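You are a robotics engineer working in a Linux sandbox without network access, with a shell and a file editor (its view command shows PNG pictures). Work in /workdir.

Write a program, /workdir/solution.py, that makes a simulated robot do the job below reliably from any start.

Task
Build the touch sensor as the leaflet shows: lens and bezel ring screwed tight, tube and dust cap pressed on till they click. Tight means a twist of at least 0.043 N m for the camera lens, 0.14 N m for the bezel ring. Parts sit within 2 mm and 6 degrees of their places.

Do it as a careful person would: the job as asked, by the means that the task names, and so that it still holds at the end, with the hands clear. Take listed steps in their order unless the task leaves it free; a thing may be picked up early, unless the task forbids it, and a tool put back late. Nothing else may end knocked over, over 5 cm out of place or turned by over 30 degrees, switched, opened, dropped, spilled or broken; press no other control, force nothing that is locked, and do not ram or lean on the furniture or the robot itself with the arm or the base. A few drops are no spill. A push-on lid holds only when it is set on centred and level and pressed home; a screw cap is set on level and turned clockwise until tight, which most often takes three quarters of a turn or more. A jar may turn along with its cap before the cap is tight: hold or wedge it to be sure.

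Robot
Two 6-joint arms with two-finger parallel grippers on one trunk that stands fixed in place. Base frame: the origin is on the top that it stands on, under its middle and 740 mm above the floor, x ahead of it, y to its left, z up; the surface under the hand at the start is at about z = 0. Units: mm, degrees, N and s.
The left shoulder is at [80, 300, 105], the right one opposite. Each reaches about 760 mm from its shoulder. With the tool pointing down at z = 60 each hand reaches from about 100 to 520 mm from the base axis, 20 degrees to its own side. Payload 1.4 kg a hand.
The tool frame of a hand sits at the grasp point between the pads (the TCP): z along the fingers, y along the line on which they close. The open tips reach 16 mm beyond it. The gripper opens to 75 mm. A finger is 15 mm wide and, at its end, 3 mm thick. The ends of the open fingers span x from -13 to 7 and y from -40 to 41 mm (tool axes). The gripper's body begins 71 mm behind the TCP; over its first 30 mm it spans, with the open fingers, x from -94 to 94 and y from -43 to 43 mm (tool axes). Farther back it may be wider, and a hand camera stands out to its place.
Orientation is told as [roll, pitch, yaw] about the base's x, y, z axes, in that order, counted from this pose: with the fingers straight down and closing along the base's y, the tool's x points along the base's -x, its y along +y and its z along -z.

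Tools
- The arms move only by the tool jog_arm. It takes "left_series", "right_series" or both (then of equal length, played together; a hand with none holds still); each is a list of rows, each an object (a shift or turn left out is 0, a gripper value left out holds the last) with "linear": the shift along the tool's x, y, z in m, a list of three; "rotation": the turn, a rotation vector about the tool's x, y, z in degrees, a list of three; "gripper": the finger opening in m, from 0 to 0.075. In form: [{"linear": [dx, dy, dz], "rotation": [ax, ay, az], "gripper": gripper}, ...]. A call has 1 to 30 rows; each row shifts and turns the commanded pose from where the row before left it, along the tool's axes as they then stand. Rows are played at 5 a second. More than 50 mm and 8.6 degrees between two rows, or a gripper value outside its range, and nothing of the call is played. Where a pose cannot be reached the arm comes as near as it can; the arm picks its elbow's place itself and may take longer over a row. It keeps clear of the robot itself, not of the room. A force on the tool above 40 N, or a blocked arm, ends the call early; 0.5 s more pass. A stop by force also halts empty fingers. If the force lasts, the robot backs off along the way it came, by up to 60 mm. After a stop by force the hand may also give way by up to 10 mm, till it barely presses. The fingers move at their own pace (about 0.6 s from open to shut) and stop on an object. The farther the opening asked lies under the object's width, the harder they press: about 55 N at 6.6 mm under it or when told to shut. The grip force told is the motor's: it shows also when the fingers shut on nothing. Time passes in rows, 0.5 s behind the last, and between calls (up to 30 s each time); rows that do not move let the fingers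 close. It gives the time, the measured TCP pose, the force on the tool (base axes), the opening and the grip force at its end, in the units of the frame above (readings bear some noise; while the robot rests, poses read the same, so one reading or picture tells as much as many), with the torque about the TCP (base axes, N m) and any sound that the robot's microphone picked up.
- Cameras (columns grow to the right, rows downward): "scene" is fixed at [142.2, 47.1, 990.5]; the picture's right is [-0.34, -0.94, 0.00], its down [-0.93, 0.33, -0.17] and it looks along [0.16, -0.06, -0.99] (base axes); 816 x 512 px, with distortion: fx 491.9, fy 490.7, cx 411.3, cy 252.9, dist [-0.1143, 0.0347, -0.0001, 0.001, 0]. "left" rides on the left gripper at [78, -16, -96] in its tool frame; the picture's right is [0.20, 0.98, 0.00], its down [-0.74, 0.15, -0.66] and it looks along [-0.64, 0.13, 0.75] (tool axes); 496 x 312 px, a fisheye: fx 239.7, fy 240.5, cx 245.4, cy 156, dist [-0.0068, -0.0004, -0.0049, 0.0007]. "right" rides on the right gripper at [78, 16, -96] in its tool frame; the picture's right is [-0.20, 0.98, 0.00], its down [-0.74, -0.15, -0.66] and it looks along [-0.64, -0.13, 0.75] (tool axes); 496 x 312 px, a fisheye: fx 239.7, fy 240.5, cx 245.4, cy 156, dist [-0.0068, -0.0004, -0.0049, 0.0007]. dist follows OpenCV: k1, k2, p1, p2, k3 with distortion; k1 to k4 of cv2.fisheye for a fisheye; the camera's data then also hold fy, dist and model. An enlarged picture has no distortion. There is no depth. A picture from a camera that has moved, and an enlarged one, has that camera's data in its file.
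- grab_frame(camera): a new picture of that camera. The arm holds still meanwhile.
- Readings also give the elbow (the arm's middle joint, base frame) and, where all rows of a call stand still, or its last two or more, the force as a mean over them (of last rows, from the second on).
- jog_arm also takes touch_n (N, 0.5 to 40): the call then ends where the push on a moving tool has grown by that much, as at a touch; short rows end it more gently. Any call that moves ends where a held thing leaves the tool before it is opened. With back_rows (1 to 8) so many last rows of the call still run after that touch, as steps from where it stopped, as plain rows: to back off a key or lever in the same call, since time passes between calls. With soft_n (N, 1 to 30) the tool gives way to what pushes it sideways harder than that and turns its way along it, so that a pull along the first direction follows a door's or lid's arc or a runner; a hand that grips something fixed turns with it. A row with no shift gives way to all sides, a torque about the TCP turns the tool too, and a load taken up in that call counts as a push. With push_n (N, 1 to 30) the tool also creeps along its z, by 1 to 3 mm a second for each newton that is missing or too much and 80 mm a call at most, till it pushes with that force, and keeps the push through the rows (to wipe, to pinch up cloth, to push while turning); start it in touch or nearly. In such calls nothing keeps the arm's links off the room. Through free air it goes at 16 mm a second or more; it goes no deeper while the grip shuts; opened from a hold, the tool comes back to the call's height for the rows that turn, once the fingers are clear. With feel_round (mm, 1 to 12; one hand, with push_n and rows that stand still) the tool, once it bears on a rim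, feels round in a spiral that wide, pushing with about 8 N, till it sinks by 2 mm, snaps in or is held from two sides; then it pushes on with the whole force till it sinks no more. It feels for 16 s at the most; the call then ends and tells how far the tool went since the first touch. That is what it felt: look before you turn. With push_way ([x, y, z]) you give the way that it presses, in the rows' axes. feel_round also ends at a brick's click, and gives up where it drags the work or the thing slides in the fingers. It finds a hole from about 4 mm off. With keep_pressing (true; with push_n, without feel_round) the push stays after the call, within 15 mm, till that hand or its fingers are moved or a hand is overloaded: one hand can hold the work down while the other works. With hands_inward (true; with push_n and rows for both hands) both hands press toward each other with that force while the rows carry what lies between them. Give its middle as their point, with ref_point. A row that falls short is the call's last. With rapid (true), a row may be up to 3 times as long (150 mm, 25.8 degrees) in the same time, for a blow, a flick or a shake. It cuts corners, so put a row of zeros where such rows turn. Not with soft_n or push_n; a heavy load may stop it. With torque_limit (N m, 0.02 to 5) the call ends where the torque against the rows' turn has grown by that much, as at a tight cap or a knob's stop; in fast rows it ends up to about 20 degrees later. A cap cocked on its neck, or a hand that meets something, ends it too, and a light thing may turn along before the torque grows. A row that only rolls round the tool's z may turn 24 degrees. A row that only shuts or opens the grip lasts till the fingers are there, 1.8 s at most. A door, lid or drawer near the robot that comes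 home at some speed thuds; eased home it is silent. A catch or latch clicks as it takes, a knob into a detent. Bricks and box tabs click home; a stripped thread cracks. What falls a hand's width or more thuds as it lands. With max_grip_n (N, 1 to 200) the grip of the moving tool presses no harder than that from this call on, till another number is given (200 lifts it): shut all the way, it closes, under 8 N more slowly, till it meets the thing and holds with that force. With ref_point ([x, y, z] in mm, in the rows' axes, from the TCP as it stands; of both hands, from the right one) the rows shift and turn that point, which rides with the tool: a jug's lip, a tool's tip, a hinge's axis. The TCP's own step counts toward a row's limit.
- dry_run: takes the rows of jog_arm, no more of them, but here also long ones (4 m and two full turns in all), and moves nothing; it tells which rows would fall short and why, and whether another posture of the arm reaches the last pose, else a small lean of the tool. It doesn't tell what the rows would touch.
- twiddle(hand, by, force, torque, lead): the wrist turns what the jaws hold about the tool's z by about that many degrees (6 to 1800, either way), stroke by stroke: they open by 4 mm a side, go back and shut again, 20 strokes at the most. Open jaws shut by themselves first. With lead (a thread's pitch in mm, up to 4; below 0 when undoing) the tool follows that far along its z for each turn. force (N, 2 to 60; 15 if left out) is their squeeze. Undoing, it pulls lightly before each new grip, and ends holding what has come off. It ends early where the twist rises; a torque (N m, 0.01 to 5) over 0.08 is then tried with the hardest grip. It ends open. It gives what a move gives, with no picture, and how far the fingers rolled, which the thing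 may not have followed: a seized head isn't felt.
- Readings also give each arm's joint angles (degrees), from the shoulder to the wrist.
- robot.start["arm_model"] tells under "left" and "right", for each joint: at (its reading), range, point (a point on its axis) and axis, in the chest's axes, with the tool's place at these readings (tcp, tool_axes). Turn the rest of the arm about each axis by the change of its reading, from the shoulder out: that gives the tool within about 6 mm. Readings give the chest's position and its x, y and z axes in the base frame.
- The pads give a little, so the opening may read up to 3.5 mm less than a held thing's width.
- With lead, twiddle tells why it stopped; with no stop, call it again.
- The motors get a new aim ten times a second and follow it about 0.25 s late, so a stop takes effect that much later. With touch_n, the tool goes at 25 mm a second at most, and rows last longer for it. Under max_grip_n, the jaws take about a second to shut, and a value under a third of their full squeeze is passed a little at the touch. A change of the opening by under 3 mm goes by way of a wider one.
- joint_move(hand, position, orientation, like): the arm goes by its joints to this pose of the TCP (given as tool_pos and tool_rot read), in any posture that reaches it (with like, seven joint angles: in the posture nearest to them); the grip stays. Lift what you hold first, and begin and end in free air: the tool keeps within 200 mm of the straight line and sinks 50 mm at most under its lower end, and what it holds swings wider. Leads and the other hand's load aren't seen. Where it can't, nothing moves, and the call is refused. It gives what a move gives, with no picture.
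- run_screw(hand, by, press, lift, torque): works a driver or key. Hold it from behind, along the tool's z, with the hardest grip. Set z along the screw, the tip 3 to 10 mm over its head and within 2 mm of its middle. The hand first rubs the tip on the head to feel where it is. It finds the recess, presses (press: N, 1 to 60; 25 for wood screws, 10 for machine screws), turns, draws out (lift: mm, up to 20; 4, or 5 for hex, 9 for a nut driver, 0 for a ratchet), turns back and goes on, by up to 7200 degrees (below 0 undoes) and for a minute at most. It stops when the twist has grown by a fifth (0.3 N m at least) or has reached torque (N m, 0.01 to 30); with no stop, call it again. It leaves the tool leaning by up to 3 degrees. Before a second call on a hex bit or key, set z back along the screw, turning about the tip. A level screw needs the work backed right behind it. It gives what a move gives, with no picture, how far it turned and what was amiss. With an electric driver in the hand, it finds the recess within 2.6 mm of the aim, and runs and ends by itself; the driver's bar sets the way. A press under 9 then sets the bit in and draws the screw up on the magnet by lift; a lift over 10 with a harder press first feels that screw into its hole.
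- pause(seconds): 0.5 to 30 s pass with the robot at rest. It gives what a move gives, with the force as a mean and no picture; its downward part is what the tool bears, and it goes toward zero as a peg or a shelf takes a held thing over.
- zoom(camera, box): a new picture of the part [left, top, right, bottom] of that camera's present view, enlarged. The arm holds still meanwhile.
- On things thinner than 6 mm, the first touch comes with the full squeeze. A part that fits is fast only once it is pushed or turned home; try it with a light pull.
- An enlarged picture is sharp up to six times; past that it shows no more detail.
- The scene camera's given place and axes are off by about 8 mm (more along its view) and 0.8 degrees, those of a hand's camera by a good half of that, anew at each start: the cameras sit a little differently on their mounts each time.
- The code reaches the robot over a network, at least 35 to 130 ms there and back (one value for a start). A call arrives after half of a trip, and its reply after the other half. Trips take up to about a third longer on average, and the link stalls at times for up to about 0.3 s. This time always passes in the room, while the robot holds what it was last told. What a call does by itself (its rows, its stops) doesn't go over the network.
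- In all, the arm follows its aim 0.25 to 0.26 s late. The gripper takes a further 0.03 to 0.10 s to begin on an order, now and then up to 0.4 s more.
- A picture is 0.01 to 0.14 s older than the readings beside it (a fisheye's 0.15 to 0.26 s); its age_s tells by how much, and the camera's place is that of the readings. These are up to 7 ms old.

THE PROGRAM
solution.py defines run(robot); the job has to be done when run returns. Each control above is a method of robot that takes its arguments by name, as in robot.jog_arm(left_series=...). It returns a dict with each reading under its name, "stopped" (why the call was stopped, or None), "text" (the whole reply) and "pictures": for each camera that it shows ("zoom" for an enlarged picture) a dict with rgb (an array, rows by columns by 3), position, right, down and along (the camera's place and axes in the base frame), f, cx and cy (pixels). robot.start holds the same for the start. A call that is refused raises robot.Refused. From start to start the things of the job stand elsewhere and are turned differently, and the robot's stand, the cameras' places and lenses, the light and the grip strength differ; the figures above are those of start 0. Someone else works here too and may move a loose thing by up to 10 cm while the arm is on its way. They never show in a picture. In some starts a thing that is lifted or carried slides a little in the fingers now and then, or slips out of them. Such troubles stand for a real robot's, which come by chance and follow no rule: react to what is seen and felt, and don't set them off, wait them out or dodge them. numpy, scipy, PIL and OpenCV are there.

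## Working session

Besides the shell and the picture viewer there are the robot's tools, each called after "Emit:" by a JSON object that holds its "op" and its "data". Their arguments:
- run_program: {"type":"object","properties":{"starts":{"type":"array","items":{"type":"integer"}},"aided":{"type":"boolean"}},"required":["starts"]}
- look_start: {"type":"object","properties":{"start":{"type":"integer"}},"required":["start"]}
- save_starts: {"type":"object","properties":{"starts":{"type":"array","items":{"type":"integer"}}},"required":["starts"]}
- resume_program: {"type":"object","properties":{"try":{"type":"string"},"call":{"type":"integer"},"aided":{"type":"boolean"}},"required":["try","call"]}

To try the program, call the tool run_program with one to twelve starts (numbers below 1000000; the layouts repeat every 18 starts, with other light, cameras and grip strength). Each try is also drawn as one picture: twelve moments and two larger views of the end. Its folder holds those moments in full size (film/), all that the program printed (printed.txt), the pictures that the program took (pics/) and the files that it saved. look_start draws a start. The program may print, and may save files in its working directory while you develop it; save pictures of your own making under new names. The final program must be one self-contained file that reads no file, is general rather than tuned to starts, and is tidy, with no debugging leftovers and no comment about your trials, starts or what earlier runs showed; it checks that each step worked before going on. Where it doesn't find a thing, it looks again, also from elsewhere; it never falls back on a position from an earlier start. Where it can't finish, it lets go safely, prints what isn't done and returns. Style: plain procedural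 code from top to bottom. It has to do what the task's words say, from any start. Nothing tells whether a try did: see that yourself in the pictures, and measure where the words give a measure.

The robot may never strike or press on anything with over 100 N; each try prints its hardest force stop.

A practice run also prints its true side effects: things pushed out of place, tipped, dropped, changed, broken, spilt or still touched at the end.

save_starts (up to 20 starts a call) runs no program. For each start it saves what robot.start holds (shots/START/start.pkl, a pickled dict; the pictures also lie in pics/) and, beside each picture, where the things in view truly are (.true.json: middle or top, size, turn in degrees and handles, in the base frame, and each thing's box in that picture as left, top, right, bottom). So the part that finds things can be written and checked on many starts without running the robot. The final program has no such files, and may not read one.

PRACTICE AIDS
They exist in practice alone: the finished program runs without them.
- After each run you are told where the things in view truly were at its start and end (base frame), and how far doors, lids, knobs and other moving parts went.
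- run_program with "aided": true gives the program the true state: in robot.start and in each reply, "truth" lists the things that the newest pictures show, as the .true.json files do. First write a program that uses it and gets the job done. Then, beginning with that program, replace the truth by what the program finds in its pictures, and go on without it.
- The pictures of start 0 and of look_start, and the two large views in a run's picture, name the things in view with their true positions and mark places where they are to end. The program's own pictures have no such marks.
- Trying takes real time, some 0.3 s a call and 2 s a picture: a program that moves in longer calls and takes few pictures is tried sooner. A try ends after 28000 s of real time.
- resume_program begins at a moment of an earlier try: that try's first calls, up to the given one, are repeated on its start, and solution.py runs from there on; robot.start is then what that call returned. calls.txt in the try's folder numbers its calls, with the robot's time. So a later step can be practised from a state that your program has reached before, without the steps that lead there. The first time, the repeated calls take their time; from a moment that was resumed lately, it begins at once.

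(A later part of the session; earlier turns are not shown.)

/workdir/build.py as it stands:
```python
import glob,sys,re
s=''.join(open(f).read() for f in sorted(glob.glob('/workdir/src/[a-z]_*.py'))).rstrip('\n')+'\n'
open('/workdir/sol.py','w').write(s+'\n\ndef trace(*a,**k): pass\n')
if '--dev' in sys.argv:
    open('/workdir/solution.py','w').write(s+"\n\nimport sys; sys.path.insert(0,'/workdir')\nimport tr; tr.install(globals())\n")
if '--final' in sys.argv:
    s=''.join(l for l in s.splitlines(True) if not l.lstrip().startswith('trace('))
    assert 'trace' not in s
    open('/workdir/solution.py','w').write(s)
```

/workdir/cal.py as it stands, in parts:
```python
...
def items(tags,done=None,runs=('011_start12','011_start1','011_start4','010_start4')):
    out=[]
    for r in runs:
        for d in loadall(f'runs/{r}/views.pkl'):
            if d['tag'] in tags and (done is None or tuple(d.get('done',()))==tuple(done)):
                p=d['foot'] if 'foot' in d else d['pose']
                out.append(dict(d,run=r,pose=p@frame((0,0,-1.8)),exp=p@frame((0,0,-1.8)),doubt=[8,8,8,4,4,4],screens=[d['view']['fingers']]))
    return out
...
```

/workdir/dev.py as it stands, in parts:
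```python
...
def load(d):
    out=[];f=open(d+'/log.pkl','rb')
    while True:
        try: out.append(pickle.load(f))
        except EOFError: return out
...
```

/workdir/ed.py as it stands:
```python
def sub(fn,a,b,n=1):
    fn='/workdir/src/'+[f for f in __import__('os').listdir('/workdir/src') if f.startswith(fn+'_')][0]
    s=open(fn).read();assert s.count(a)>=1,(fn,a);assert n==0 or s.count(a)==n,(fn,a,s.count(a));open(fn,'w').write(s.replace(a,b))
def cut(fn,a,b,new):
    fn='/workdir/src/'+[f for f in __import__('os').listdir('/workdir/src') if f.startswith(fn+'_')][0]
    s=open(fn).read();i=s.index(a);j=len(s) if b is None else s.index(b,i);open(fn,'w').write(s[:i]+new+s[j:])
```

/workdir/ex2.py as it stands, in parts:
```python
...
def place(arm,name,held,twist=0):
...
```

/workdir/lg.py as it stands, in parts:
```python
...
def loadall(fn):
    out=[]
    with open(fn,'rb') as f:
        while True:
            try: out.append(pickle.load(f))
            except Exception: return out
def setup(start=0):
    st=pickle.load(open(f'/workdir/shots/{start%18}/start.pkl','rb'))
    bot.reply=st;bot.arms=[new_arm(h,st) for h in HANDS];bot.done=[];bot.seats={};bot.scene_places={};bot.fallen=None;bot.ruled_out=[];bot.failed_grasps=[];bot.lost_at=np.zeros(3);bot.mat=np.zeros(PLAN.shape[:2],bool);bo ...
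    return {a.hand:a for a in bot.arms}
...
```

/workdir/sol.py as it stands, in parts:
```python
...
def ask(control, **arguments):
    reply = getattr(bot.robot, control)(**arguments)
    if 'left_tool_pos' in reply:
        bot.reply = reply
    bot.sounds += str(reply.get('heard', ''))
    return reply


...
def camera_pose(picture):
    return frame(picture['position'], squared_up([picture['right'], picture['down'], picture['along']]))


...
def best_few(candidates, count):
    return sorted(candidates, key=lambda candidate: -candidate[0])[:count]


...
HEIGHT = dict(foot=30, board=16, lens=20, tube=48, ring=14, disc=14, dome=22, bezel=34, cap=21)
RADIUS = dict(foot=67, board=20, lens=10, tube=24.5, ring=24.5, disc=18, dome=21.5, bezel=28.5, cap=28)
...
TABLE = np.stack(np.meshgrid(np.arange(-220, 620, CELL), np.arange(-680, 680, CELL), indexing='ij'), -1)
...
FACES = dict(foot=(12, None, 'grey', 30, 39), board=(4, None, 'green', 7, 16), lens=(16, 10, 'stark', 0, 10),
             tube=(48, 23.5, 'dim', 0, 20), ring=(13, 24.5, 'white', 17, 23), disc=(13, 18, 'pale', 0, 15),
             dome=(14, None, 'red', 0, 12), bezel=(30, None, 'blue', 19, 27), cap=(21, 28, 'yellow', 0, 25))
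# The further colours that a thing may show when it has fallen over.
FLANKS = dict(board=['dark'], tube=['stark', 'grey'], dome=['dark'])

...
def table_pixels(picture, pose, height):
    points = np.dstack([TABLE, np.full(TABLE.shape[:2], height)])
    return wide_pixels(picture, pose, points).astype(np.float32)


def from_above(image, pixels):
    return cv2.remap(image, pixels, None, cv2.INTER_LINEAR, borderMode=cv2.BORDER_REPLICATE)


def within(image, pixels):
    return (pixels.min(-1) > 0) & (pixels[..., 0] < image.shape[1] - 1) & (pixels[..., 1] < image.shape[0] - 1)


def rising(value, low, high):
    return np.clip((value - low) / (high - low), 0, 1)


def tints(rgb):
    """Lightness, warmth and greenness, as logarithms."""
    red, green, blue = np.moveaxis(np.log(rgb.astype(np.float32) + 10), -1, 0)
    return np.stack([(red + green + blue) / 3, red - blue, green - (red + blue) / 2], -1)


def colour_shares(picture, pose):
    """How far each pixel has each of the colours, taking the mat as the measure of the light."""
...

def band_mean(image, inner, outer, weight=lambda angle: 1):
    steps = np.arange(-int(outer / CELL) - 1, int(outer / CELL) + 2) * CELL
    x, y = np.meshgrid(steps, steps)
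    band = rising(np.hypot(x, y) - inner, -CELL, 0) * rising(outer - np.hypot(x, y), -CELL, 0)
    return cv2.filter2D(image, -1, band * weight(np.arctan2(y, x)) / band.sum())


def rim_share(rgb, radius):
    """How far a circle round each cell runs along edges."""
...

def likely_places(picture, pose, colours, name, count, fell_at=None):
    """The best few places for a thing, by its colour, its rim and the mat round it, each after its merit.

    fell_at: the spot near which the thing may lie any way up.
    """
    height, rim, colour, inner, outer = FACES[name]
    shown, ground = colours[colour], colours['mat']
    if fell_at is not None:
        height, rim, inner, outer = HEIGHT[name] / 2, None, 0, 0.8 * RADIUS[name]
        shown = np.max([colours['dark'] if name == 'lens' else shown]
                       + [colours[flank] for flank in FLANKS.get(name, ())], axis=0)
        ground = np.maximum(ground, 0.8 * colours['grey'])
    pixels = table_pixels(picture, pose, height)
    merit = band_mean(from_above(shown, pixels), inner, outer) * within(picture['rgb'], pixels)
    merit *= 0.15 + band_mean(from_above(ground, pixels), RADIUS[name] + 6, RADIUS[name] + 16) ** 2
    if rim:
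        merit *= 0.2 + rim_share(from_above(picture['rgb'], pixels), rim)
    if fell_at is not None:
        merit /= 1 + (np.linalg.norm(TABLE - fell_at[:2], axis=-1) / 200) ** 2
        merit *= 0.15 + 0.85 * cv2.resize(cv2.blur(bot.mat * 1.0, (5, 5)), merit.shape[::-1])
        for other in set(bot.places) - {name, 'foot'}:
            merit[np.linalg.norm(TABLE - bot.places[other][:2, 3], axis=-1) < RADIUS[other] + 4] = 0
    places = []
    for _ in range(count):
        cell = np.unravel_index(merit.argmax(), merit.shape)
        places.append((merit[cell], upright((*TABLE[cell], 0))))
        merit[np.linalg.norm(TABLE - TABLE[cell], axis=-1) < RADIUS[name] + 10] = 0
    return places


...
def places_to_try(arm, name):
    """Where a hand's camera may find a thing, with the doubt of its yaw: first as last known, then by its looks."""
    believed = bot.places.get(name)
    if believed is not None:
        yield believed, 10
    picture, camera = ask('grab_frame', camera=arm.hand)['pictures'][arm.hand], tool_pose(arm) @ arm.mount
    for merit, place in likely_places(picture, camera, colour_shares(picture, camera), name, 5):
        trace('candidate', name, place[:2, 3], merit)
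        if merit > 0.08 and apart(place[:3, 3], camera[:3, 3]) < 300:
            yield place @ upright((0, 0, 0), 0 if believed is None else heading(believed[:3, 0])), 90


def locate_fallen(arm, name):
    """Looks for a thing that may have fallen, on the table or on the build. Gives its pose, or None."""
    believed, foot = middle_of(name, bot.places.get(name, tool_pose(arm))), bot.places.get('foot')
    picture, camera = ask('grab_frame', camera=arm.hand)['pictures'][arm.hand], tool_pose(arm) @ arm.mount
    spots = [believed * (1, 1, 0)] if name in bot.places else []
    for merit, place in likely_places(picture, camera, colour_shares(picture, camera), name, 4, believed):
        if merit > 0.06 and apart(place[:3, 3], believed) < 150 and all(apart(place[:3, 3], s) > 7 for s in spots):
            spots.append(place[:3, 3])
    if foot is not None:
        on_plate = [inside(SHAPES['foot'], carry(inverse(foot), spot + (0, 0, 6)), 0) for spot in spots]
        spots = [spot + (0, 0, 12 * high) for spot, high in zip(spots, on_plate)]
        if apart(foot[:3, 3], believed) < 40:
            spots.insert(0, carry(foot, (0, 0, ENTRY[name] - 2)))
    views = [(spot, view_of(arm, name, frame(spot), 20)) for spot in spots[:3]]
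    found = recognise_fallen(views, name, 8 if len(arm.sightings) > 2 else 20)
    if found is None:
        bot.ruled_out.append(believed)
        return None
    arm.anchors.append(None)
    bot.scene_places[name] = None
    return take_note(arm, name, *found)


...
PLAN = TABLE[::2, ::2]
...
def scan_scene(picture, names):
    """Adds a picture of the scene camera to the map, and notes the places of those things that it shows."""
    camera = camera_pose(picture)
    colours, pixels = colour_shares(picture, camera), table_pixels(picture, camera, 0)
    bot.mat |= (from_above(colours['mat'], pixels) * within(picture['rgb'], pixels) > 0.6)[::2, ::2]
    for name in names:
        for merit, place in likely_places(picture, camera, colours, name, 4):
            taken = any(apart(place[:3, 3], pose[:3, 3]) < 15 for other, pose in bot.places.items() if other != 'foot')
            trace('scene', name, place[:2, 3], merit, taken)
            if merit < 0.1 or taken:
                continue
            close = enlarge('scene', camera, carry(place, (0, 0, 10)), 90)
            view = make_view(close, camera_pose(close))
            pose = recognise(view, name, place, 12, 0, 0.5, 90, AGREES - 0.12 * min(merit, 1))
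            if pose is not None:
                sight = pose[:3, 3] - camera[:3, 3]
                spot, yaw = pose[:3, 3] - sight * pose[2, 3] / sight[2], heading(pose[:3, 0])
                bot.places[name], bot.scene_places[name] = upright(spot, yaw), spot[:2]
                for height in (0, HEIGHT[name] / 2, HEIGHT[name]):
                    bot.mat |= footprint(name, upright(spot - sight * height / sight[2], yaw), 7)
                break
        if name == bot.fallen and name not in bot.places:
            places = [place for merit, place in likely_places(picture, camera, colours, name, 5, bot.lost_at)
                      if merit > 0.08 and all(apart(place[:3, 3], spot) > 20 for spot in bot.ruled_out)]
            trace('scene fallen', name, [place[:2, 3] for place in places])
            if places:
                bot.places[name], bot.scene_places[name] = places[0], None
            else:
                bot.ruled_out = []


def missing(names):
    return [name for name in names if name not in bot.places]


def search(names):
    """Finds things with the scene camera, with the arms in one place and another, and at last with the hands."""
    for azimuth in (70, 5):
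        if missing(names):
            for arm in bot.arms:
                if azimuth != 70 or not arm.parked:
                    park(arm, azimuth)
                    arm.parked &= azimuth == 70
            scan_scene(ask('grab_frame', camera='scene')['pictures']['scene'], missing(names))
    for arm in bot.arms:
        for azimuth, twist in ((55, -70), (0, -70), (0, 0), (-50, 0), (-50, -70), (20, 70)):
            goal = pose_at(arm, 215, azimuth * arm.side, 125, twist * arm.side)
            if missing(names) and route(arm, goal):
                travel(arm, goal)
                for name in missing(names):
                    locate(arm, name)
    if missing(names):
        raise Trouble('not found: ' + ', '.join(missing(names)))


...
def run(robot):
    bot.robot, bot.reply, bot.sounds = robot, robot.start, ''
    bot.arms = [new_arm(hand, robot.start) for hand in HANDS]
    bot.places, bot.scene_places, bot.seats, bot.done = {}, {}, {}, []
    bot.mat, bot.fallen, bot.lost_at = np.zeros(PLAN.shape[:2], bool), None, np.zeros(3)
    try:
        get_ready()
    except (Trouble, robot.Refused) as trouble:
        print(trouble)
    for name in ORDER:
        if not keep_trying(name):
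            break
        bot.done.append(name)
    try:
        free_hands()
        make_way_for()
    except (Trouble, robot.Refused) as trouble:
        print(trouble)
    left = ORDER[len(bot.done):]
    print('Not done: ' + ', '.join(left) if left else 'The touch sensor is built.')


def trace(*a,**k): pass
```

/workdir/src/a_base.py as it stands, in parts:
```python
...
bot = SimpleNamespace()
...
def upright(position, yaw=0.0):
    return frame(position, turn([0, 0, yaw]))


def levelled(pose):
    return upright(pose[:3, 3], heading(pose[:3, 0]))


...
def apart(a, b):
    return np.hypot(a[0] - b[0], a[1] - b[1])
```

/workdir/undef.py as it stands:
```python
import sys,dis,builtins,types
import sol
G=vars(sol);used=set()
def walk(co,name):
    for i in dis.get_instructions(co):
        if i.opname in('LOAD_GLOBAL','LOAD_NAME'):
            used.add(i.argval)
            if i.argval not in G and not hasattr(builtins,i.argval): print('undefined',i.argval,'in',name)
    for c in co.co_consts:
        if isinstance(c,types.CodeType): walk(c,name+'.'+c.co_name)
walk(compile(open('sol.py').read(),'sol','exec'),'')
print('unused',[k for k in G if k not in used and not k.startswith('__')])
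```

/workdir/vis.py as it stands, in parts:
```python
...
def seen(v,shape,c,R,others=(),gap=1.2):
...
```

```bash
cd /workdir && cat src/c_fit.py src/d_shapes.py && cat lg.py ed.py && ls runs/020_start10/pics | head -20 && ls runs | tail -30
```

```text
# ---------------------------------------------------------------- fitting a shape's edges to pictures

RAY_STEPS = np.r_[np.arange(0.7, 10, 0.7), np.arange(10, 100, 2.0)].astype(np.float32)


def edge_field(rgb, blur):
    """Products of the picture's slopes, from which the strength of an edge in any direction follows."""
    tone = rgb.astype(np.float32)
    tone = cv2.GaussianBlur(3 * tone - 2 * tone.mean(2, keepdims=True), (0, 0), blur)
    level = cv2.blur(cv2.dilate(rgb.mean(2, dtype=np.float32), np.ones((int(4 * blur + 5),) * 2)), (3, 3)) + 12
    gx, gy = (cv2.Sobel(tone, cv2.CV_32F, a, 1 - a) * (blur / 6 / level[..., None]) for a in (1, 0))
    return np.dstack([(gx * gx).mean(2), (2 * gx * gy).mean(2), (gy * gy).mean(2)])


def make_view(picture, pose):
    return SimpleNamespace(rgb=picture['rgb'], pose=pose, f=picture['f'],
                           centre=np.array([picture['cx'], picture['cy']]), screens=[],
                           sharp=edge_field(picture['rgb'], 1.0), soft=edge_field(picture['rgb'], 3.0))


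def project(view, points):
    local = (points - view.pose[:3, 3]) @ view.pose[:3, :3]
    return view.f * local[..., :2] / np.maximum(local[..., 2:], 1) + view.centre


def in_picture(view, pixels):
    height, width = view.rgb.shape[:2]
    return (pixels.min(-1) > 3) & (pixels[..., 0] < width - 4) & (pixels[..., 1] < height - 4)


def sample(image, pixels):
    flat = pixels.reshape(-1, 2).astype(np.float32)
    grid = np.pad(flat, ((0, 1024 - len(flat) % 1024), (0, 0))).reshape(-1, 1024, 2)
    values = cv2.remap(image, grid, None, cv2.INTER_LINEAR).reshape((-1,) + image.shape[2:])
    return values[:len(flat)].reshape(pixels.shape[:-1] + image.shape[2:])


def edge_strength(field, pixels, normals):
    g, nx, ny = sample(field, pixels), normals[..., 0], normals[..., 1]
    return np.sqrt(np.maximum(0, g[..., 0] * nx ** 2 + g[..., 1] * (nx * ny) + g[..., 2] * ny ** 2))


def saturate(strength):
    return strength / (strength + 0.03)


def pixels_and_normals(view, points, tangents):
    pixels = project(view, points)
    run = project(view, points + 0.05 * tangents) - pixels
    run /= np.linalg.norm(run, axis=-1, keepdims=True) + 1e-12
    return pixels, np.stack([run[..., 1], -run[..., 0]], -1)


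def outline(shape, eye, spacing):
    """Points and tangents on a shape's edges, in its own frame.

    rings: (radius, z, x); lines: two ends; walls: (radius, z0, z1, x), the two sides of a cylinder seen from eye.
    """
    points, tangents = [], []
    for radius, z, x in shape.get('rings', ()):
        angle = np.linspace(0, 2 * np.pi, max(12, int(2 * np.pi * radius / spacing)), endpoint=False)
        points.append(np.c_[x + radius * np.cos(angle), radius * np.sin(angle), z + 0 * angle])
        tangents.append(np.c_[-np.sin(angle), np.cos(angle), 0 * angle])
    lines = list(shape.get('lines', ()))
    for radius, z0, z1, x in shape.get('walls', ()):
        spread = np.degrees(np.arccos(min(1, radius / (apart(eye, (x, 0)) + 1e-9))))
        for side in (spread, -spread):
            foot = radius * along(heading(eye - (x, 0, 0)) + side)
            lines.append((foot + (x, 0, z0), foot + (x, 0, z1)))
    for a, b in np.array(lines, float):
        length = np.linalg.norm(b - a)
        count = max(2, int(length / spacing))
        points.append(a + (np.arange(count)[:, None] + 0.5) / count * (b - a))
        tangents.append(np.tile((b - a) / length, (count, 1)))
    return np.vstack(points), np.vstack(tangents)


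def inside(shape, points, margin):
    """Which points lie in a shape's solids.

    tubes: (inner, outer, z0, z1, x); boxes: (half x, half y, z0, z1); fingers: their opening.
    """
    x, y, z = points[..., 0], points[..., 1], points[..., 2]
    hit, radial = np.zeros(x.shape, bool), np.hypot(x, y)
    for inner, outer, z0, z1, x0 in shape.get('tubes', ()):
        r = np.hypot(x - x0, y) if x0 else radial
        hit |= (r > (inner - margin if inner else -1)) & (r < outer + margin) & (z > z0 - margin) & (z < z1 + margin)
    for half_x, half_y, z0, z1 in shape.get('boxes', ()):
        hit |= (np.abs(x) < half_x + margin) & (np.abs(y) < half_y + margin) & (z > z0 - margin) & (z < z1 + margin)
    if 'fingers' in shape:
        out, back = np.abs(y) - shape['fingers'] / 2, 16 - z
        hit |= ((out > -margin) & (out < np.maximum(3 + 0.2 * back, 0.45 * back - 5) + margin) & (back > -margin)
                & (x < 5.3 + margin) & (x > -5.5 - 0.92 * back - margin))
        hit |= (x < 5.3) & (z < -45 - 0.6 * np.maximum(x + 50, 0))
    return hit


def visible_edges(view, shape, pose, screens=(), spacing=1.2):
    """The part of the outline that neither the shape itself nor one of the screens (shape, pose) hides."""
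    eye = carry(inverse(pose), view.pose[:3, 3])
    points, tangents = outline(shape, eye, spacing)
    for other, place, margin in [(shape, pose, -0.2)] + [(*screen, 1.0) for screen in screens]:
        into = inverse(place) @ pose
        starts = carry(into, points).astype(np.float32)
        rays = (carry(into, eye) - starts).astype(np.float32)
        rays /= np.linalg.norm(rays, axis=1, keepdims=True)
        steps = RAY_STEPS if margin < 0 else RAY_STEPS[3:]
        free = ~inside(other, starts[:, None] + steps[:, None] * rays[:, None], margin).any(1)
        points, tangents = points[free], tangents[free]
    return points, tangents


def match_edges(view, points, tangents, reach):
    """For each point the nearby edge: its offset along the normal, its weight, and the normal."""
    pixels, normals = pixels_and_normals(view, points, tangents)
    offsets = np.arange(-reach - 1, reach + 1.5)
    profile = edge_strength(view.sharp, pixels[:, None] + offsets[:, None] * normals[:, None], normals[:, None])
    middle = profile[:, 1:-1]
    peaks = (middle >= profile[:, :-2]) & (middle > profile[:, 2:])
    merit = peaks * np.sqrt(middle) * np.exp(-(offsets[1:-1] / reach) ** 2)
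    rows, best = np.arange(len(pixels)), merit.argmax(1) + 1
    before, peak, after = profile[rows, best - 1], profile[rows, best], profile[rows, best + 1]
    found = (merit.max(1) > 0) & in_picture(view, pixels)
    offset = offsets[best] + 0.5 * (before - after) / np.minimum(before - 2 * peak + after, -1e-9)
    return np.where(found, offset, 0), found * saturate(peak) ** 2, normals


def pixel_rates(view, points, normals, origin):
    """How far each point moves along its normal with a step of the pose."""
    local = (points - view.pose[:3, 3]) @ view.pose[:3, :3]
    depth = local[:, 2:]
    shift = view.f / depth * np.c_[normals, -(normals * local[:, :2]).sum(1, keepdims=True) / depth]
    shift = shift @ view.pose[:3, :3].T
    return np.c_[shift, np.radians(np.cross(points - origin, shift))]


def refine(views, shape, pose, expected, doubt, screens=(), reaches=(10, 8, 6, 4, 3, 3, 2, 2)):
    """Pulls a shape's pose onto the edges in the views. doubt: how far it may lie from the expected pose."""
    stiffness = 1 / np.array(doubt, float) ** 2
    for index, reach in enumerate(reaches):
        if index % 5 == 0:
            edges = [visible_edges(view, shape, pose, screens) for view in views]
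        rates, offsets, weights = [], [], []
        for view, (points, tangents) in zip(views, edges):
            points = carry(pose, points)
            offset, weight, normals = match_edges(view, points, tangents @ pose[:3, :3].T, reach)
            rates.append(pixel_rates(view, points, normals, pose[:3, 3]))
            offsets.append(offset)
            weights.append(weight)
        rates, offsets, weights = np.vstack(rates), np.concatenate(offsets), np.concatenate(weights)
        pull, step = stiffness * gap_between(pose, expected), np.zeros(6)
        for _ in range(4):
            trust = weights / (reach * (1 + ((offsets - rates @ step) / (0.25 * reach)) ** 2)) ** 2
            step = np.linalg.solve(rates.T @ (rates * trust[:, None]) + np.diag(stiffness),
                                   rates.T @ (trust * offsets) + pull)
        pose = nudged(pose, step)
    shown = sum(in_picture(view, project(view, carry(pose, points))).sum() for view, (points, _) in zip(views, edges))
    agreement = (np.sqrt(weights) / (1 + (offsets - rates @ step) ** 2)).sum() / max(shown, 30)
    return pose, agreement


def rough_places(view, shape, pose, span, depth, screens=()):
    """Likely places of a shape within span across the line of sight and depth along it, each after its merit."""
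    points, tangents = visible_edges(view, shape, pose, screens)
    stride = len(points) // 250 + 1
    points, tangents = carry(pose, points[::stride]), tangents[::stride] @ pose[:3, :3].T
    if not len(points):
        return []
    normals = pixels_and_normals(view, points, tangents)[1]
    sight = points.mean(0) - view.pose[:3, 3]
    distance = np.linalg.norm(sight)
    pitch = max(4 * distance / view.f, span / 22)
    across = np.arange(-int(span / pitch), int(span / pitch) + 1) * pitch
    slides = np.stack(np.meshgrid(across, across), -1)
    places = []
    for further in np.linspace(-depth, depth, 2 * int(np.ceil(depth / (0.035 * distance))) + 1):
        shift = sight / distance * further
        pixels = project(view, points + shift)
        scale = view.f / (distance + further)
        merit = saturate(edge_strength(view.soft, pixels + slides[:, :, None] * scale, normals)).mean(-1)
        tops = np.argwhere((merit == cv2.dilate(merit, np.ones((3, 3)))) & (merit > 0.8 * merit.max()))
        places += [(merit[i, j], frame(shift + view.pose[:3, :2] @ slides[i, j]) @ pose) for i, j in tops]
    return places


def best_few(candidates, count):
    return sorted(candidates, key=lambda candidate: -candidate[0])[:count]


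def fit(views, shape, guesses, span, depth, swing, screens=(), count=3):
    """Finds a shape near one of some guessed poses. Gives the pose and how well its edges agree (0 to 1)."""
    doubt = [max(span, depth)] * 3 + [swing, swing, swing + 2]
    starts = [(merit, start, guess) for guess in guesses
              for merit, start in rough_places(views[0], shape, guess, span, depth, screens)]
    found = [refine(views, shape, start, guess, doubt, screens) for _, start, guess in best_few(starts, count)]
    return max(found, key=lambda pair: pair[1], default=(guesses[0], 0.0))


# ---------------------------------------------------------------- the parts

def polygon(corners, z):
    return [((*corners[i - 1], z), (*corners[i], z)) for i in range(len(corners))]


def rectangle(half_x, half_y, z, x=0, y=0):
    return polygon([(x + half_x * a, y + half_y * b) for a, b in ((1, 1), (-1, 1), (-1, -1), (1, -1))], z)


def lathe(rings, walls, tubes):
    return dict(rings=[(*ring, 0) for ring in rings], walls=[(*wall, 0) for wall in walls],
                tubes=[(*tube, 0) for tube in tubes])


def finger_edges(opening, eye):
    lines = []
    for side in (1, -1):
        edges = [((5, 3.08, 14), (5.09, 7.53, -11.5)), ((5.31, 9.44, -16.5), (5.23, 16.18, -32.5)),
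                 ((5, 0, 15.5), (5, 2.2, 16.05))]
        if side * eye[1] < opening / 2 - 2:
            edges += [((5, 0, 15.5), (-3.9, 0, 15.9)), ((-8.75, -0.29, 12.5), (-31.42, 0.73, -12.5))]
        lines += list((np.array(edges) + (0, opening / 2, 0)) * (1, side, 1))
    return dict(lines=lines)


SHAPES = {
    'foot': dict(
        lines=rectangle(51.74, 41.7, 11.47) + rectangle(51.88, 41.7, 1.2),
        rings=[(21.35, 12, 0), (21.1, 16.6, 0), (20.19, 17.8, 0), (3.64, 12, 36.18), (4, 17.8, 13.04),
               (4, 17.8, -13.04), (4, 21.6, 13.04), (4, 21.6, -13.04), (1.48, 30, 13.04), (0.81, 30, -13.04)],
        walls=[(2.55, 23, 27.5, 13.04), (1.87, 23, 27.5, -13.04), (4, 18.5, 21.5, 13.04), (4, 18.5, 21.5, -13.04)],
        boxes=[(51.74, 41.7, 1.2, 11.47)],
        tubes=[(0, 21.1, 2, 16.6, 0), (0, 20.19, 2, 17.8, 0), (0, 4, 2, 21.6, 13.04), (0, 4, 2, 21.6, -13.04),
               (0, 2.55, 2, 28.5, 13.04), (0, 1.87, 2, 28.5, -13.04)]),
    'board': dict(
        lines=[line for z in (0, 2.15) for line in polygon(
            [(x * s, y * s) for s in (1, -1) for x, y in ((18.25, -6), (18.25, 6), (15.55, 10), (-15.55, 10))], z)]
        + rectangle(7.3, 7.94, 15.5) + rectangle(7.4, 7.85, 2.15)
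        + [((x, y, 8), (x, y, 15)) for x in (7.3, -7.3) for y in (7.94, -7.94)]
        + rectangle(3.05, 2.3, 3.14, 12.06, -6.93) + rectangle(2.76, 1.77, 3, -12.27, 6.74),
        rings=[(2.95, 2.15, 13.09), (2.24, 2.15, -13.09), (2.95, 0, 13.09), (2.24, 0, -13.09), (5.34, 14.42, 0)],
        boxes=[(18.25, 6, 0, 2.15), (15.55, 10, 0, 2.15), (7.3, 7.85, 0, 14.1)], tubes=[(6.6, 7.3, 0, 15.5, 0)]),
    'lens': lathe([(10.03, 7.7), (10.03, 18.57), (7.02, 20), (5.96, 20), (4.8, 0.5)],
                  [(10.03, 8.5, 18), (5.04, 1.5, 7)], [(0, 10.03, 7.7, 18.57), (0, 7, 8, 20), (0, 5.04, 0.5, 8)]),
    'tube': lathe([(24.4, 0.6), (23.5, 48), (22.2, 48), (24.3, 47.15), (21.25, 47), (21.25, 0.6)],
                  [(24.4, 1, 36), (24.77, 39, 45)], [(22.2, 23.5, 0, 48), (21.25, 24.3, 0.6, 47)]),
    'ring': lathe([(24.47, 13.75), (24.47, 5.3), (19.17, 13.75), (13.98, 8.75), (13.98, 0.55), (20.5, 0.55)],
                  [(24.47, 6, 13)],
                  [(19.17, 24.47, 5.3, 13.75), (18.4, 20, 5, 12.5), (13.98, 19.8, 0.55, 8.75), (15, 21, 1.2, 8.4)]),
    'disc': lathe([(17.92, 13.1), (17.92, 1.05)], [(17.92, 2, 12)], [(0, 17.92, 1.05, 13.1)]),
    'dome': lathe([(21.39, 0.15), (21.39, 8.72), (20.5, 10), (15.96, 10), (19.2, 0.15)], [(21.39, 1, 8)],
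                  [(19.2, 21.39, 0.15, 8.72), (0, 20.5, 5, 10), (0, 15.8, 5, 14), (0, 13.5, 5, 17), (0, 10, 5, 19.5)]),
    'bezel': lathe([(28.47, 0.33), (28.47, 25.35), (24.94, 32.86), (23.87, 34), (16.82, 34), (25.4, 0.33)],
                   [(28.47, 1, 22), (24.94, 27, 32)],
                   [(24.9, 28.47, 0.33, 25.35), (22, 24.94, 20, 32.86), (16.82, 23.87, 31, 34)]),
    'cap': lathe([(27.92, 0.23), (27.92, 19.34), (26.48, 21), (25.2, 0.23), (25.2, 18.5)], [(27.92, 1, 19)],
                 [(25.2, 27.92, 0.23, 19.34), (0, 26.48, 18.5, 21)]),
}
# Fine rings, (radius, z), that tell which way up a fallen part lies.
DETAILS = dict(lens=[(3.7, 0.4), (5.1, 7.6)], tube=[(24.6, 40.8), (24.6, 42.3), (24.6, 43.8)], dome=[(19.2, 5)])
ORDER = ['board', 'lens', 'tube', 'ring', 'disc', 'dome', 'bezel', 'cap']
# Height of a part's underside over the foot's: where it first meets the build, and where it belongs.
ENTRY = dict(board=30, lens=38, tube=18, ring=60, disc=69, dome=78, bezel=69, cap=86.5)
SEAT = dict(board=22, lens=30.8, tube=12, ring=55, disc=64, dome=71.9, bezel=52.6, cap=78.5)
# A screwed part first drops onto its thread, at this height.
THREADS = dict(lens=34.3, bezel=57)
SNAPS = ('tube', 'cap')
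HEIGHT = dict(foot=30, board=16, lens=20, tube=48, ring=14, disc=14, dome=22, bezel=34, cap=21)
RADIUS = dict(foot=67, board=20, lens=10, tube=24.5, ring=24.5, disc=18, dome=21.5, bezel=28.5, cap=28)
# Where the fingers take a thing: its width there, and the height of the fingertips over its underside.
WIDTH = dict(foot=43, board=15.5, lens=20, tube=49, ring=49, disc=36, dome=43, bezel=57, cap=56)
TIPS = dict(foot=12.5, board=6.5, lens=10.5, tube=26, ring=7, disc=7.5, dome=3, bezel=11, cap=7)
# The yellow marks, which belong on the same side.
MARKS = dict(foot=(36.2, 0, 12), board=(12.1, -6.9, 3.2))


def lifted(shape, rise):
    lifts = dict(rings=(0, rise, 0), walls=(0, rise, rise, 0), tubes=(0, 0, rise, rise, 0),
                 boxes=(0, 0, rise, rise), lines=(0, 0, rise))
    return {kind: [np.add(item, lifts[kind]) for item in items] for kind, items in shape.items()}


def stack_shape(seats):
    """The foot with some parts on it, each at its height."""
    shape = {kind: list(items) for kind, items in SHAPES['foot'].items()}
    for name, height in seats.items():
        for kind, items in lifted(SHAPES[name], height).items():
            shape[kind] += items
    return shape


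def shape_of(name):
    return stack_shape(bot.seats) if name == 'foot' else SHAPES[name]


def height_of(name):
    return max([HEIGHT[name]] + [seat + HEIGHT[part] for part, seat in bot.seats.items() if name == 'foot'])


def hull(name):
    """Points all round a thing."""
    shape = shape_of(name)
    rims = [outer * along(angle) + (x, 0, z)
            for _, outer, *ends, x in shape['tubes'] for z in ends for angle in range(0, 360, 30)]
    corners = [(x * a, y * b, z) for x, y, *ends in shape.get('boxes', ()) for z in ends
               for a in (1, -1) for b in (1, -1)]
    return np.array(rims + corners + [(0, 0, 0), (0, 0, height_of(name))])


def middle_of(name, pose):
    return carry(pose, (0, 0, height_of(name) / 2))


def lying_poses(name, spot, tilt):
    """The poses in which a thing may have come to rest on a spot, with this tilt."""
    poses, points = [], hull(name)
    rolls = range(0, 180, 15 if tilt % 180 == 0 else 90) if name == 'board' else (0,)
    for yaw in range(0, 360, 20) if tilt % 180 else (0,):
        for roll in rolls:
            pose = upright(spot, yaw) @ frame(axes=turn([0, tilt, 0]) @ turn([0, 0, roll]))
            base = np.r_[middle_of(name, pose)[:2], carry(pose, points)[:, 2].min()]
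            poses.append(frame(spot - base) @ pose)
    return poses
"""log helpers"""
import pickle,sys,io
import numpy as np,cv2
import sol
from sol import *
np.set_printoptions(precision=2,suppress=True,linewidth=200)
def loadall(fn):
    out=[]
    with open(fn,'rb') as f:
        while True:
            try: out.append(pickle.load(f))
            except Exception: return out
def setup(start=0):
    st=pickle.load(open(f'/workdir/shots/{start%18}/start.pkl','rb'))
    bot.reply=st;bot.arms=[new_arm(h,st) for h in HANDS];bot.done=[];bot.seats={};bot.scene_places={};bot.fallen=None;bot.ruled_out=[];bot.failed_grasps=[];bot.lost_at=np.zeros(3);bot.mat=np.zeros(PLAN.shape[:2],bool);bot.places={};bot.sounds=''
    return {a.hand:a for a in bot.arms}
def fat(d):
    v=SimpleNamespace(**d);v.rgb=cv2.imdecode(v.png,1);v.sharp=edge_field(v.rgb,1.0);v.soft=edge_field(v.rgb,3.0);return v
def draw(view,items,scale=1,gamma=.6):
    im=cv2.resize((255*(view.rgb/255.)**gamma).astype(np.uint8),None,fx=scale,fy=scale,interpolation=cv2.INTER_CUBIC)
    for k,(shape,pose,screens) in enumerate(items):
        P,T=visible_edges(view,shape,pose,screens)
        for u in (project(view,carry(pose,P))+.5)*scale-.5:
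            cv2.circle(im,tuple(int(round(x*16)) for x in np.clip(u,-1e4,1e4)),int(10+3*scale),((255,0,255),(255,255,0),(0,255,0))[k%3],-1,cv2.LINE_AA,4)
    return im
def sub(fn,a,b,n=1):
    fn='/workdir/src/'+[f for f in __import__('os').listdir('/workdir/src') if f.startswith(fn+'_')][0]
    s=open(fn).read();assert s.count(a)>=1,(fn,a);assert n==0 or s.count(a)==n,(fn,a,s.count(a));open(fn,'w').write(s.replace(a,b))
def cut(fn,a,b,new):
    fn='/workdir/src/'+[f for f in __import__('os').listdir('/workdir/src') if f.startswith(fn+'_')][0]
    s=open(fn).read();i=s.index(a);j=len(s) if b is None else s.index(b,i);open(fn,'w').write(s[:i]+new+s[j:])
000_left.json
000_left.png
000_right.json
000_right.png
000_scene.json
000_scene.png
005_zoom.json
005_zoom.png
008_zoom.json
008_zoom.png
010_zoom.json
010_zoom.png
016_zoom.json
016_zoom.png
018_zoom.json
018_zoom.png
020_zoom.json
020_zoom.png
028_scene.json
028_scene.png
018_start13
018_start14
018_start16
018_start17
018_start2
018_start5
018_start6
018_start7
019_start0
019_start1
019_start2
019_start3
019_start4
019_start5
019_start6
019_start7
019_start8
019_start9
020_start1
020_start10
020_start12
020_start15
020_start16
020_start17
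020_start3
020_start4
020_start6
020_start7
020_start8
020_start9
```

```bash
cd /workdir && cp -r src old/src_020 && ls runs/020_start10/pics/*scene.png && for r in 018_start1 018_start6 018_start10; do echo $r; ls runs/$r/pics/*scene.png | xargs -n1 basename | tr '\n' ' '; echo; grep -n "scene fallen\|landed\|=====" runs/$r/out.txt | cut -c1-230 | head -20; done; cat runs/020_start10/pics/345_scene.json | head -c 900
```

```text
runs/020_start10/pics/000_scene.png
runs/020_start10/pics/028_scene.png
runs/020_start10/pics/345_scene.png
runs/020_start10/pics/364_scene.png
runs/020_start10/pics/382_scene.png
runs/020_start10/pics/402_scene.png
runs/020_start10/pics/422_scene.png
runs/020_start10/pics/442_scene.png
runs/020_start10/pics/462_scene.png
runs/020_start10/pics/470_scene.png
runs/020_start10/pics/494_scene.png
runs/020_start10/pics/512_scene.png
runs/020_start10/pics/532_scene.png
runs/020_start10/pics/550_scene.png
runs/020_start10/pics/570_scene.png
runs/020_start10/pics/589_scene.png
runs/020_start10/pics/597_scene.png
runs/020_start10/pics/619_scene.png
runs/020_start10/pics/638_scene.png
018_start1
000_scene.png 029_scene.png 084_scene.png 115_scene.png 234_scene.png 259_scene.png 284_scene.png 300_scene.png 328_scene.png 415_scene.png 431_scene.png 447_scene.png 474_scene.png 490_scene.png 523_scene.png 539_scene.png 
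23:26 ===== board  | 303,352 z0 y-121 t0 F 164,-70 y-134
40:79 PRINT landed  | 152,106 z0 y-46 t180 F 164,-70 y-134
134:459 ===== board  | 237,503 z-2 y-31 t99 F 164,-70 y-134
189:638 ===== lens  | 305,415 z0 y-16 t0 F 164,-70 y-134
206:671 PRINT landed  | 178,95 z-4 y-95 t90 F 164,-70 y-134
018_start6
000_scene.png 029_scene.png 078_scene.png 128_scene.png 157_scene.png 185_scene.png 213_scene.png 234_scene.png 261_scene.png 288_scene.png 333_scene.png 417_scene.png 
23:26 ===== lens  | 377,291 z0 y-94 t0 F 228,28 y104
32:69 PRINT landed  | 393,151 z0 y175 t180 F 228,28 y104
40:107 ===== tube  | 340,48 z0 y-104 t0 F 228,28 y104
50:137 PRINT landed  | 389,284 z-9 y162 t90 F 228,28 y104
57:152 scene fallen tube [array([388., 286.]), array([406., 316.]), array([412., 196.]), array([354., 292.]), array([306., 158.])]  | 389,284 z-9 y162 t90 F 228,28 y104
79:189 scene fallen tube [array([388., 286.]), array([410., 314.]), array([412., 196.]), array([354., 292.]), array([306., 158.])]  | 389,284 z-9 y162 t90 F 228,28 y104
101:226 scene fallen tube [array([388., 286.]), array([410., 314.]), array([412., 196.]), array([354., 292.]), array([306., 158.])]  | 389,284 z-9 y162 t90 F 228,28 y104
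123:265 scene fallen tube [array([388., 286.]), array([410., 314.]), array([412., 196.]), array([354., 292.]), array([306., 158.])]  | 389,284 z-9 y162 t90 F 228,28 y104
136:327 scene fallen tube [array([406., 316.]), array([412., 196.]), array([354., 292.]), array([306., 158.])]  | 389,284 z-9 y162 t90 F 228,28 y104
158:363 scene fallen tube [array([406., 316.]), array([412., 196.]), array([354., 292.]), array([306., 158.])]  | 389,284 z-9 y162 t90 F 228,28 y104
180:401 scene fallen tube [array([406., 316.]), array([412., 196.]), array([354., 292.]), array([306., 158.])]  | 389,284 z-9 y162 t90 F 228,28 y104
196:427 ===== lens  | 419,189 z0 y162 t180 F 228,28 y104
246:634 ===== board  | 268,204 z0 y98 t0 F 228,28 y104
018_start10
000_scene.png 028_scene.png 087_scene.png 182_scene.png 277_scene.png 365_scene.png 429_scene.png 
23:25 ===== tube  | 382,66 z0 y-150 t0 F 209,67 y-171
36:76 PRINT landed  | 432,363 z0 y136 t0 F 209,67 y-171
44:117 ===== ring  | 346,412 z0 y71 t0 F 209,67 y-171
62:182 ===== dome  | 149,-66 z0 y-82 t0 F 209,67 y-171
71:215 PRINT landed  | 349,48 z0 y45 t180 F 209,67 y-171
76:232 scene fallen dome [array([342.,  68.]), array([  20., -318.]), array([  58., -262.])]  | 349,48 z0 y45 t180 F 209,67 y-171
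114:390 scene fallen dome [array([304., 460.]), array([-108.,  608.]), array([-140.,  608.]), array([-172.,  608.]), array([330., 478.])]  | 318,434 z0 y-58 t180 F 209,67 y-171
148:530 scene fallen dome [array([-108.,  608.]), array([-140.,  608.]), array([-172.,  608.]), array([330., 478.])]  | 318,434 z0 y20 t180 F 209,67 y-171
160:570 ===== cap  | 282,-51 z0 y-55 t0 F 209,67 y-171
169:611 PRINT landed  | 378,95 z0 y-111 t180 F 209,67 y-171
177:650 ===== disc  | 290,245 z0 y112 t0 F 209,67 y-171
189:683 PRINT landed  | 327,388 z0 y-72 t0 F 209,67 y-171
{"position": [89.3, 84.3, 1037.7], "right": [0.2151, -0.9766, 0.0], "down": [-0.9698, -0.2136, -0.1179], "along": [0.1151, 0.0254, -0.993], "f": 469.1, "cx": 411.3, "cy": 252.9, "fy": 467.9, "dist": [-0.1143, 0.0347, -0.0001, 0.001, 0], "model": "radial", "age_s": 0.063}
```

View /workdir/runs/020_start10/pics/345_scene.png

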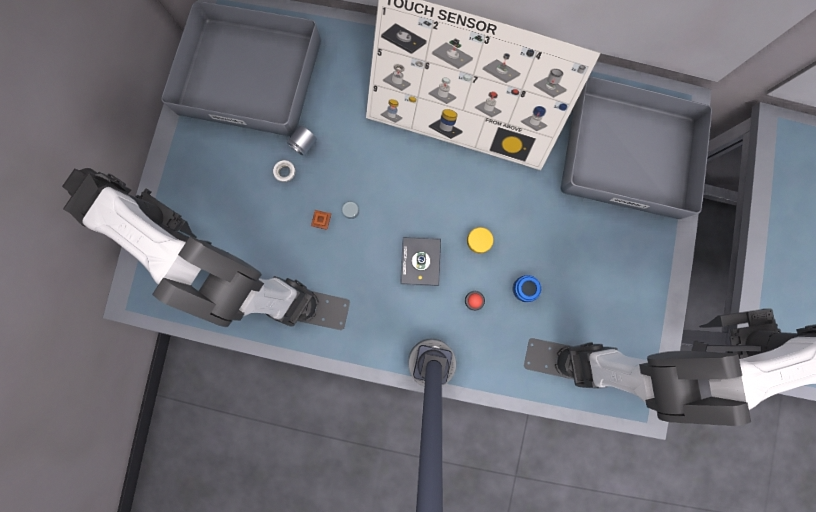

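```bash
cd /workdir && python - <<'EOF'
from ed import *
cut('e','def likely_places',None,'''def best_cells(merit, name, count):
    """The best few places on the table that lie well apart, each after its merit."""
    places = []
    for _ in range(count):
        cell = np.unravel_index(merit.argmax(), merit.shape)
        places.append((merit[cell], upright((*TABLE[cell], 0))))
        merit[np.linalg.norm(TABLE - TABLE[cell], axis=-1) < RADIUS[name] + 10] = 0
    return places


def standing_out(shown, ground, pixels, name, inner, outer):
    """How far a band round each cell has a thing's looks, and the ring beyond its rim those of the ground."""
    merit = band_mean(from_above(shown, pixels), inner, outer) * within(shown, pixels)
    return merit * (0.15 + band_mean(from_above(ground, pixels), RADIUS[name] + 6, RADIUS[name] + 16) ** 2)


def likely_places(picture, pose, name, count):
    """The best few places for an upright thing, by its colour, its rim and the mat round it."""
    height, rim, colour, inner, outer = FACES[name]
    colours, pixels = colours_of(picture, pose), table_pixels(picture, pose, height)
    merit = standing_out(colours[colour], colours['mat'], pixels, name, inner, outer)
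    if rim:
        merit *= 0.2 + rim_share(from_above(picture['rgb'], pixels), rim)
    return best_cells(merit, name, count)


def newness(picture, earlier):
    """How far each pixel shows something that an earlier picture from the same camera does not."""
    change = np.subtract(*(tints(cv2.GaussianBlur(each['rgb'], (0, 0), 1.0)) for each in (picture, earlier)))
    return rising(np.linalg.norm((change - np.median(change, axis=(0, 1))) * (0.6, 1, 1.5), axis=-1), 0.06, 0.16)


def fallen_places(picture, pose, name, fell_at, earlier=None):
    """The best few places for a thing that may lie any way up: near where it fell, or new since an earlier picture."""
    colours, pixels = colours_of(picture, pose), table_pixels(picture, pose, HEIGHT[name] / 2)
    shown = np.max([colours[colour] for colour in FLANKS.get(name, [FACES[name][2]])], axis=0)
    ground, roll, known = np.maximum(colours['mat'], 0.8 * colours['grey']), 200, set(bot.places) - {name, 'foot'}
    if earlier:
        new = newness(picture, earlier) * (1 - 0.8 * colours['mat'])
        shown, ground, roll, known = new * (0.35 + 0.65 * shown), 1 - new, 400, set(bot.places) - {name}
    merit = standing_out(shown, ground, pixels, name, 0, 0.8 * RADIUS[name])
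    merit /= 1 + (np.linalg.norm(TABLE - fell_at[:2], axis=-1) / roll) ** 2
    merit *= 0.15 + 0.85 * cv2.resize(cv2.blur(bot.mat * 1.0, (5, 5)), merit.shape[::-1])
    for other in known:
        merit[np.linalg.norm(TABLE - bot.places[other][:2, 3], axis=-1) < RADIUS[other] + 4] = 0
    return best_cells(merit, name, 4)

''')
sub('e',"""# The further colours that a thing may show when it has fallen over.
FLANKS = dict(board=['dark'], tube=['stark', 'grey'], dome=['dark'])""","""# The colours of the things that show others when they have fallen over.
FLANKS = dict(board=['green', 'dark'], lens=['dark'], tube=['dim', 'stark', 'grey'], dome=['red', 'dark'])""")
sub('e',"def band_mean(","""def colours_of(picture, pose):
    if 'colours' not in picture:
        picture['colours'] = colour_shares(picture, pose)
    return picture['colours']


def band_mean(""")
sub('f',"likely_places(picture, camera, colour_shares(picture, camera), name, 5)","likely_places(picture, camera, name, 5)")
sub('f',"likely_places(picture, camera, colour_shares(picture, camera), name, 4, believed)","fallen_places(picture, camera, name, believed)")
sub('g',"colours, pixels = colour_shares(picture, camera), table_pixels(picture, camera, 0)","colours, pixels = colours_of(picture, camera), table_pixels(picture, camera, 0)")
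sub('g',"likely_places(picture, camera, colours, name, 4):","likely_places(picture, camera, name, 4):")
cut('g',"        if name == bot.fallen and name not in bot.places:","def missing",'''

def spot_fallen(picture, name):
    """Notes the likeliest place of a fallen thing that no hand has looked at yet, or starts afresh if none is left."""
    places, foot = fallen_places(picture, camera_pose(picture), name, bot.lost_at, bot.first_scene), bot.places['foot']
    places.append((0.25 / (1 + (apart(foot[:3, 3], bot.lost_at) / 100) ** 2), levelled(foot)))
    places = [(merit, place) for merit, place in places
              if merit > 0.06 and all(apart(place[:3, 3], spot) > 20 for spot in bot.ruled_out)]
    trace('scene fallen', name, [np.r_[place[:2, 3], 100 * merit] for merit, place in places])
    if places:
        bot.places[name], bot.scene_places[name] = best_few(places, 1)[0][1], None
    else:
        bot.ruled_out = []


''')
sub('g',"""            scan_scene(ask('grab_frame', camera='scene')['pictures']['scene'], missing(names))
""","""            picture = ask('grab_frame', camera='scene')['pictures']['scene']
            bot.first_scene = bot.first_scene or picture
            scan_scene(picture, missing(names))
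            if azimuth == 70 and bot.fallen in missing(names) and 'foot' in bot.places:
                spot_fallen(picture, bot.fallen)
""")
sub('j',"bot.mat, bot.fallen, bot.lost_at = np.zeros(PLAN.shape[:2], bool), None, np.zeros(3)","bot.mat, bot.first_scene = np.zeros(PLAN.shape[:2], bool), None\n    bot.fallen, bot.lost_at = None, np.zeros(3)")
EOF
python build.py && python undef.py; cat > t20.py <<'EOF'
import json,glob,sys,re
from lg import *
from PIL import Image
def pic(f):
    d=json.load(open(f[:-3]+'json'));d['rgb']=np.array(Image.open(f).convert('RGB'));return d
TN={'foot':'sensor foot','board':'camera board','ring':'light ring','disc':'acrylic disc','dome':'gel dome','lens':'camera lens','tube':'sensor tube','bezel':'bezel ring','cap':'dust cap'}
for r in sys.argv[1:]:
    L=loadall(f'runs/{r}/log.pkl');setup(int(r.split('start')[1]))
    fs=sorted(glob.glob(f'runs/{r}/pics/*_scene.png'));grabs=[x for x in L if x[0]=='grab_frame' and x[1]['camera']=='scene']
    print(r,len(fs),len(grabs))
    first=pic(fs[1]);T0={t['name']:t for t in grabs[0][2]['truth']}
    for p in (pic(fs[0]),first): scan_scene(p,[])
    prev=None
    for f,g in zip(fs[2:],grabs[1:]):
        T={t['name']:t for t in g[2]['truth']}
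        if abs(g[2]['left_tool_pos'][1])<450: continue
        p=pic(f)
        for n,tn in TN.items():
            if tn in T and tn in T0 and n!='foot' and apart(T[tn]['centre'],T0[tn]['centre'])>20 and apart(T[tn]['centre'],T['sensor foot']['centre'])>10:
                key=(n,tuple(np.round(T[tn]['centre'][:2],-1)))
                if key in seen if (seen:=globals().setdefault('S',set())) is not None else 0: continue
                seen.add(key)
                bot.places={m:upright((*T[k]['centre'][:2],0)) for m,k in TN.items() if k in T and m!=n}
                c=np.array(T[tn]['centre'],float)
                pl=fallen_places(p,camera_pose(p),n,c+(150,150,0),first)
                print(f[-13:-10],n,'tilt',T[tn]['tilt'],c[:2],[(int(apart(q[:3,3],c)),round(float(m),2)) for m,q in pl])
EOF
OMP_NUM_THREADS=1 python t20.py 020_start10 $(ls -d runs/018_* runs/017_* | xargs -n1 basename)
```

```text
unused ['run']
020_start10 19 18Traceback (most recent call last):
  File "/workdir/t20.py", line 16, in <module>
    if abs(g[2]['left_tool_pos'][1])<450: continue
           ~~~~^^^^^^^^^^^^^^^^^
KeyError: 'left_tool_pos'
```

```bash
cd /workdir && python - <<'EOF'
s=open('t20.py').read()
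s=s.replace("grabs=[x for x in L if x[0]=='grab_frame' and x[1]['camera']=='scene']","""grabs=[];last=None
    for x in L:
        if 'left_tool_pos' in x[2]: last=x[2]
        if x[0]=='grab_frame' and x[1]['camera']=='scene': grabs.append((0,0,dict(last,**x[2])))
    if len(grabs)<2 or len(grabs)!=len(fs)-1: continue""")
open('t20.py','w').write(s)
EOF
OMP_NUM_THREADS=1 python t20.py 020_start10 $(ls -d runs/018_* runs/017_* | xargs -n1 basename)
```

```text
020_start10 19 18
345 tube tilt 90 [419. 386.] [(32, 0.6), (364, 0.24), (39, 0.24), (2, 0.18)]
017_start10 12 11
017_start4 8 7
101 board tilt 25 [200.  81.] [(8, 0.29), (551, 0.17), (535, 0.05), (543, 0.05)]
017_start6 4 3
017_start8 4 3
017_start9 18 17
035 cap tilt 0 [ 360. -147.] [(12, 0.7), (45, 0.12), (33, 0.12), (46, 0.1)]
018_start1 16 15
084 board tilt 180 [152. 106.] [(24, 0.8), (30, 0.11), (170, 0.1), (547, 0.09)]
115 board tilt 180 [165.  43.] [(23, 0.79), (167, 0.11), (29, 0.1), (509, 0.08)]
234 board tilt 99 [237. 503.] [(25, 0.82), (108, 0.11), (144, 0.09), (15, 0.08)]
415 board tilt 0 [226. 513.] [(24, 0.8), (97, 0.15), (139, 0.13), (411, 0.11)]
415 lens tilt 90 [178.  95.] [(20, 0.7), (429, 0.4), (417, 0.2), (449, 0.19)]
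018_start10 7 6
087 tube tilt 0 [432. 363.] [(25, 0.47), (63, 0.22), (411, 0.09), (54, 0.09)]
182 ring tilt 0 [407. 224.] [(25, 0.51), (168, 0.2), (169, 0.19), (35, 0.13)]
182 dome tilt 180 [349.  48.] [(21, 0.34), (204, 0.24), (352, 0.19), (214, 0.09)]
277 dome tilt 180 [318. 434.] [(30, 0.6), (114, 0.19), (199, 0.15), (215, 0.12)]
429 cap tilt 180 [378.  95.] [(26, 0.68), (153, 0.31), (372, 0.21), (297, 0.17)]
018_start13 3 2
781 cap tilt 0 [ 277. -160.] [(25, 0.58), (13, 0.16), (62, 0.13), (35, 0.13)]
018_start16 3 2
018_start17 3 2
018_start6 12 11
078 lens tilt 180 [393. 151.] [(11, 0.88), (83, 0.16), (496, 0.1), (541, 0.06)]
128 disc tilt 0 [309. 151.] [(15, 0.74), (198, 0.54), (512, 0.28), (126, 0.24)]
128 lens tilt 180 [419. 189.] [(11, 0.89), (586, 0.2), (393, 0.19), (104, 0.17)]
128 tube tilt 90 [389. 284.] [(5, 0.53), (37, 0.45), (84, 0.29), (347, 0.27)]
018_start7 3 2
415 tube tilt 0 [ -27. -161.] [(19, 0.53), (51, 0.17), (800, 0.12), (783, 0.12)]
```

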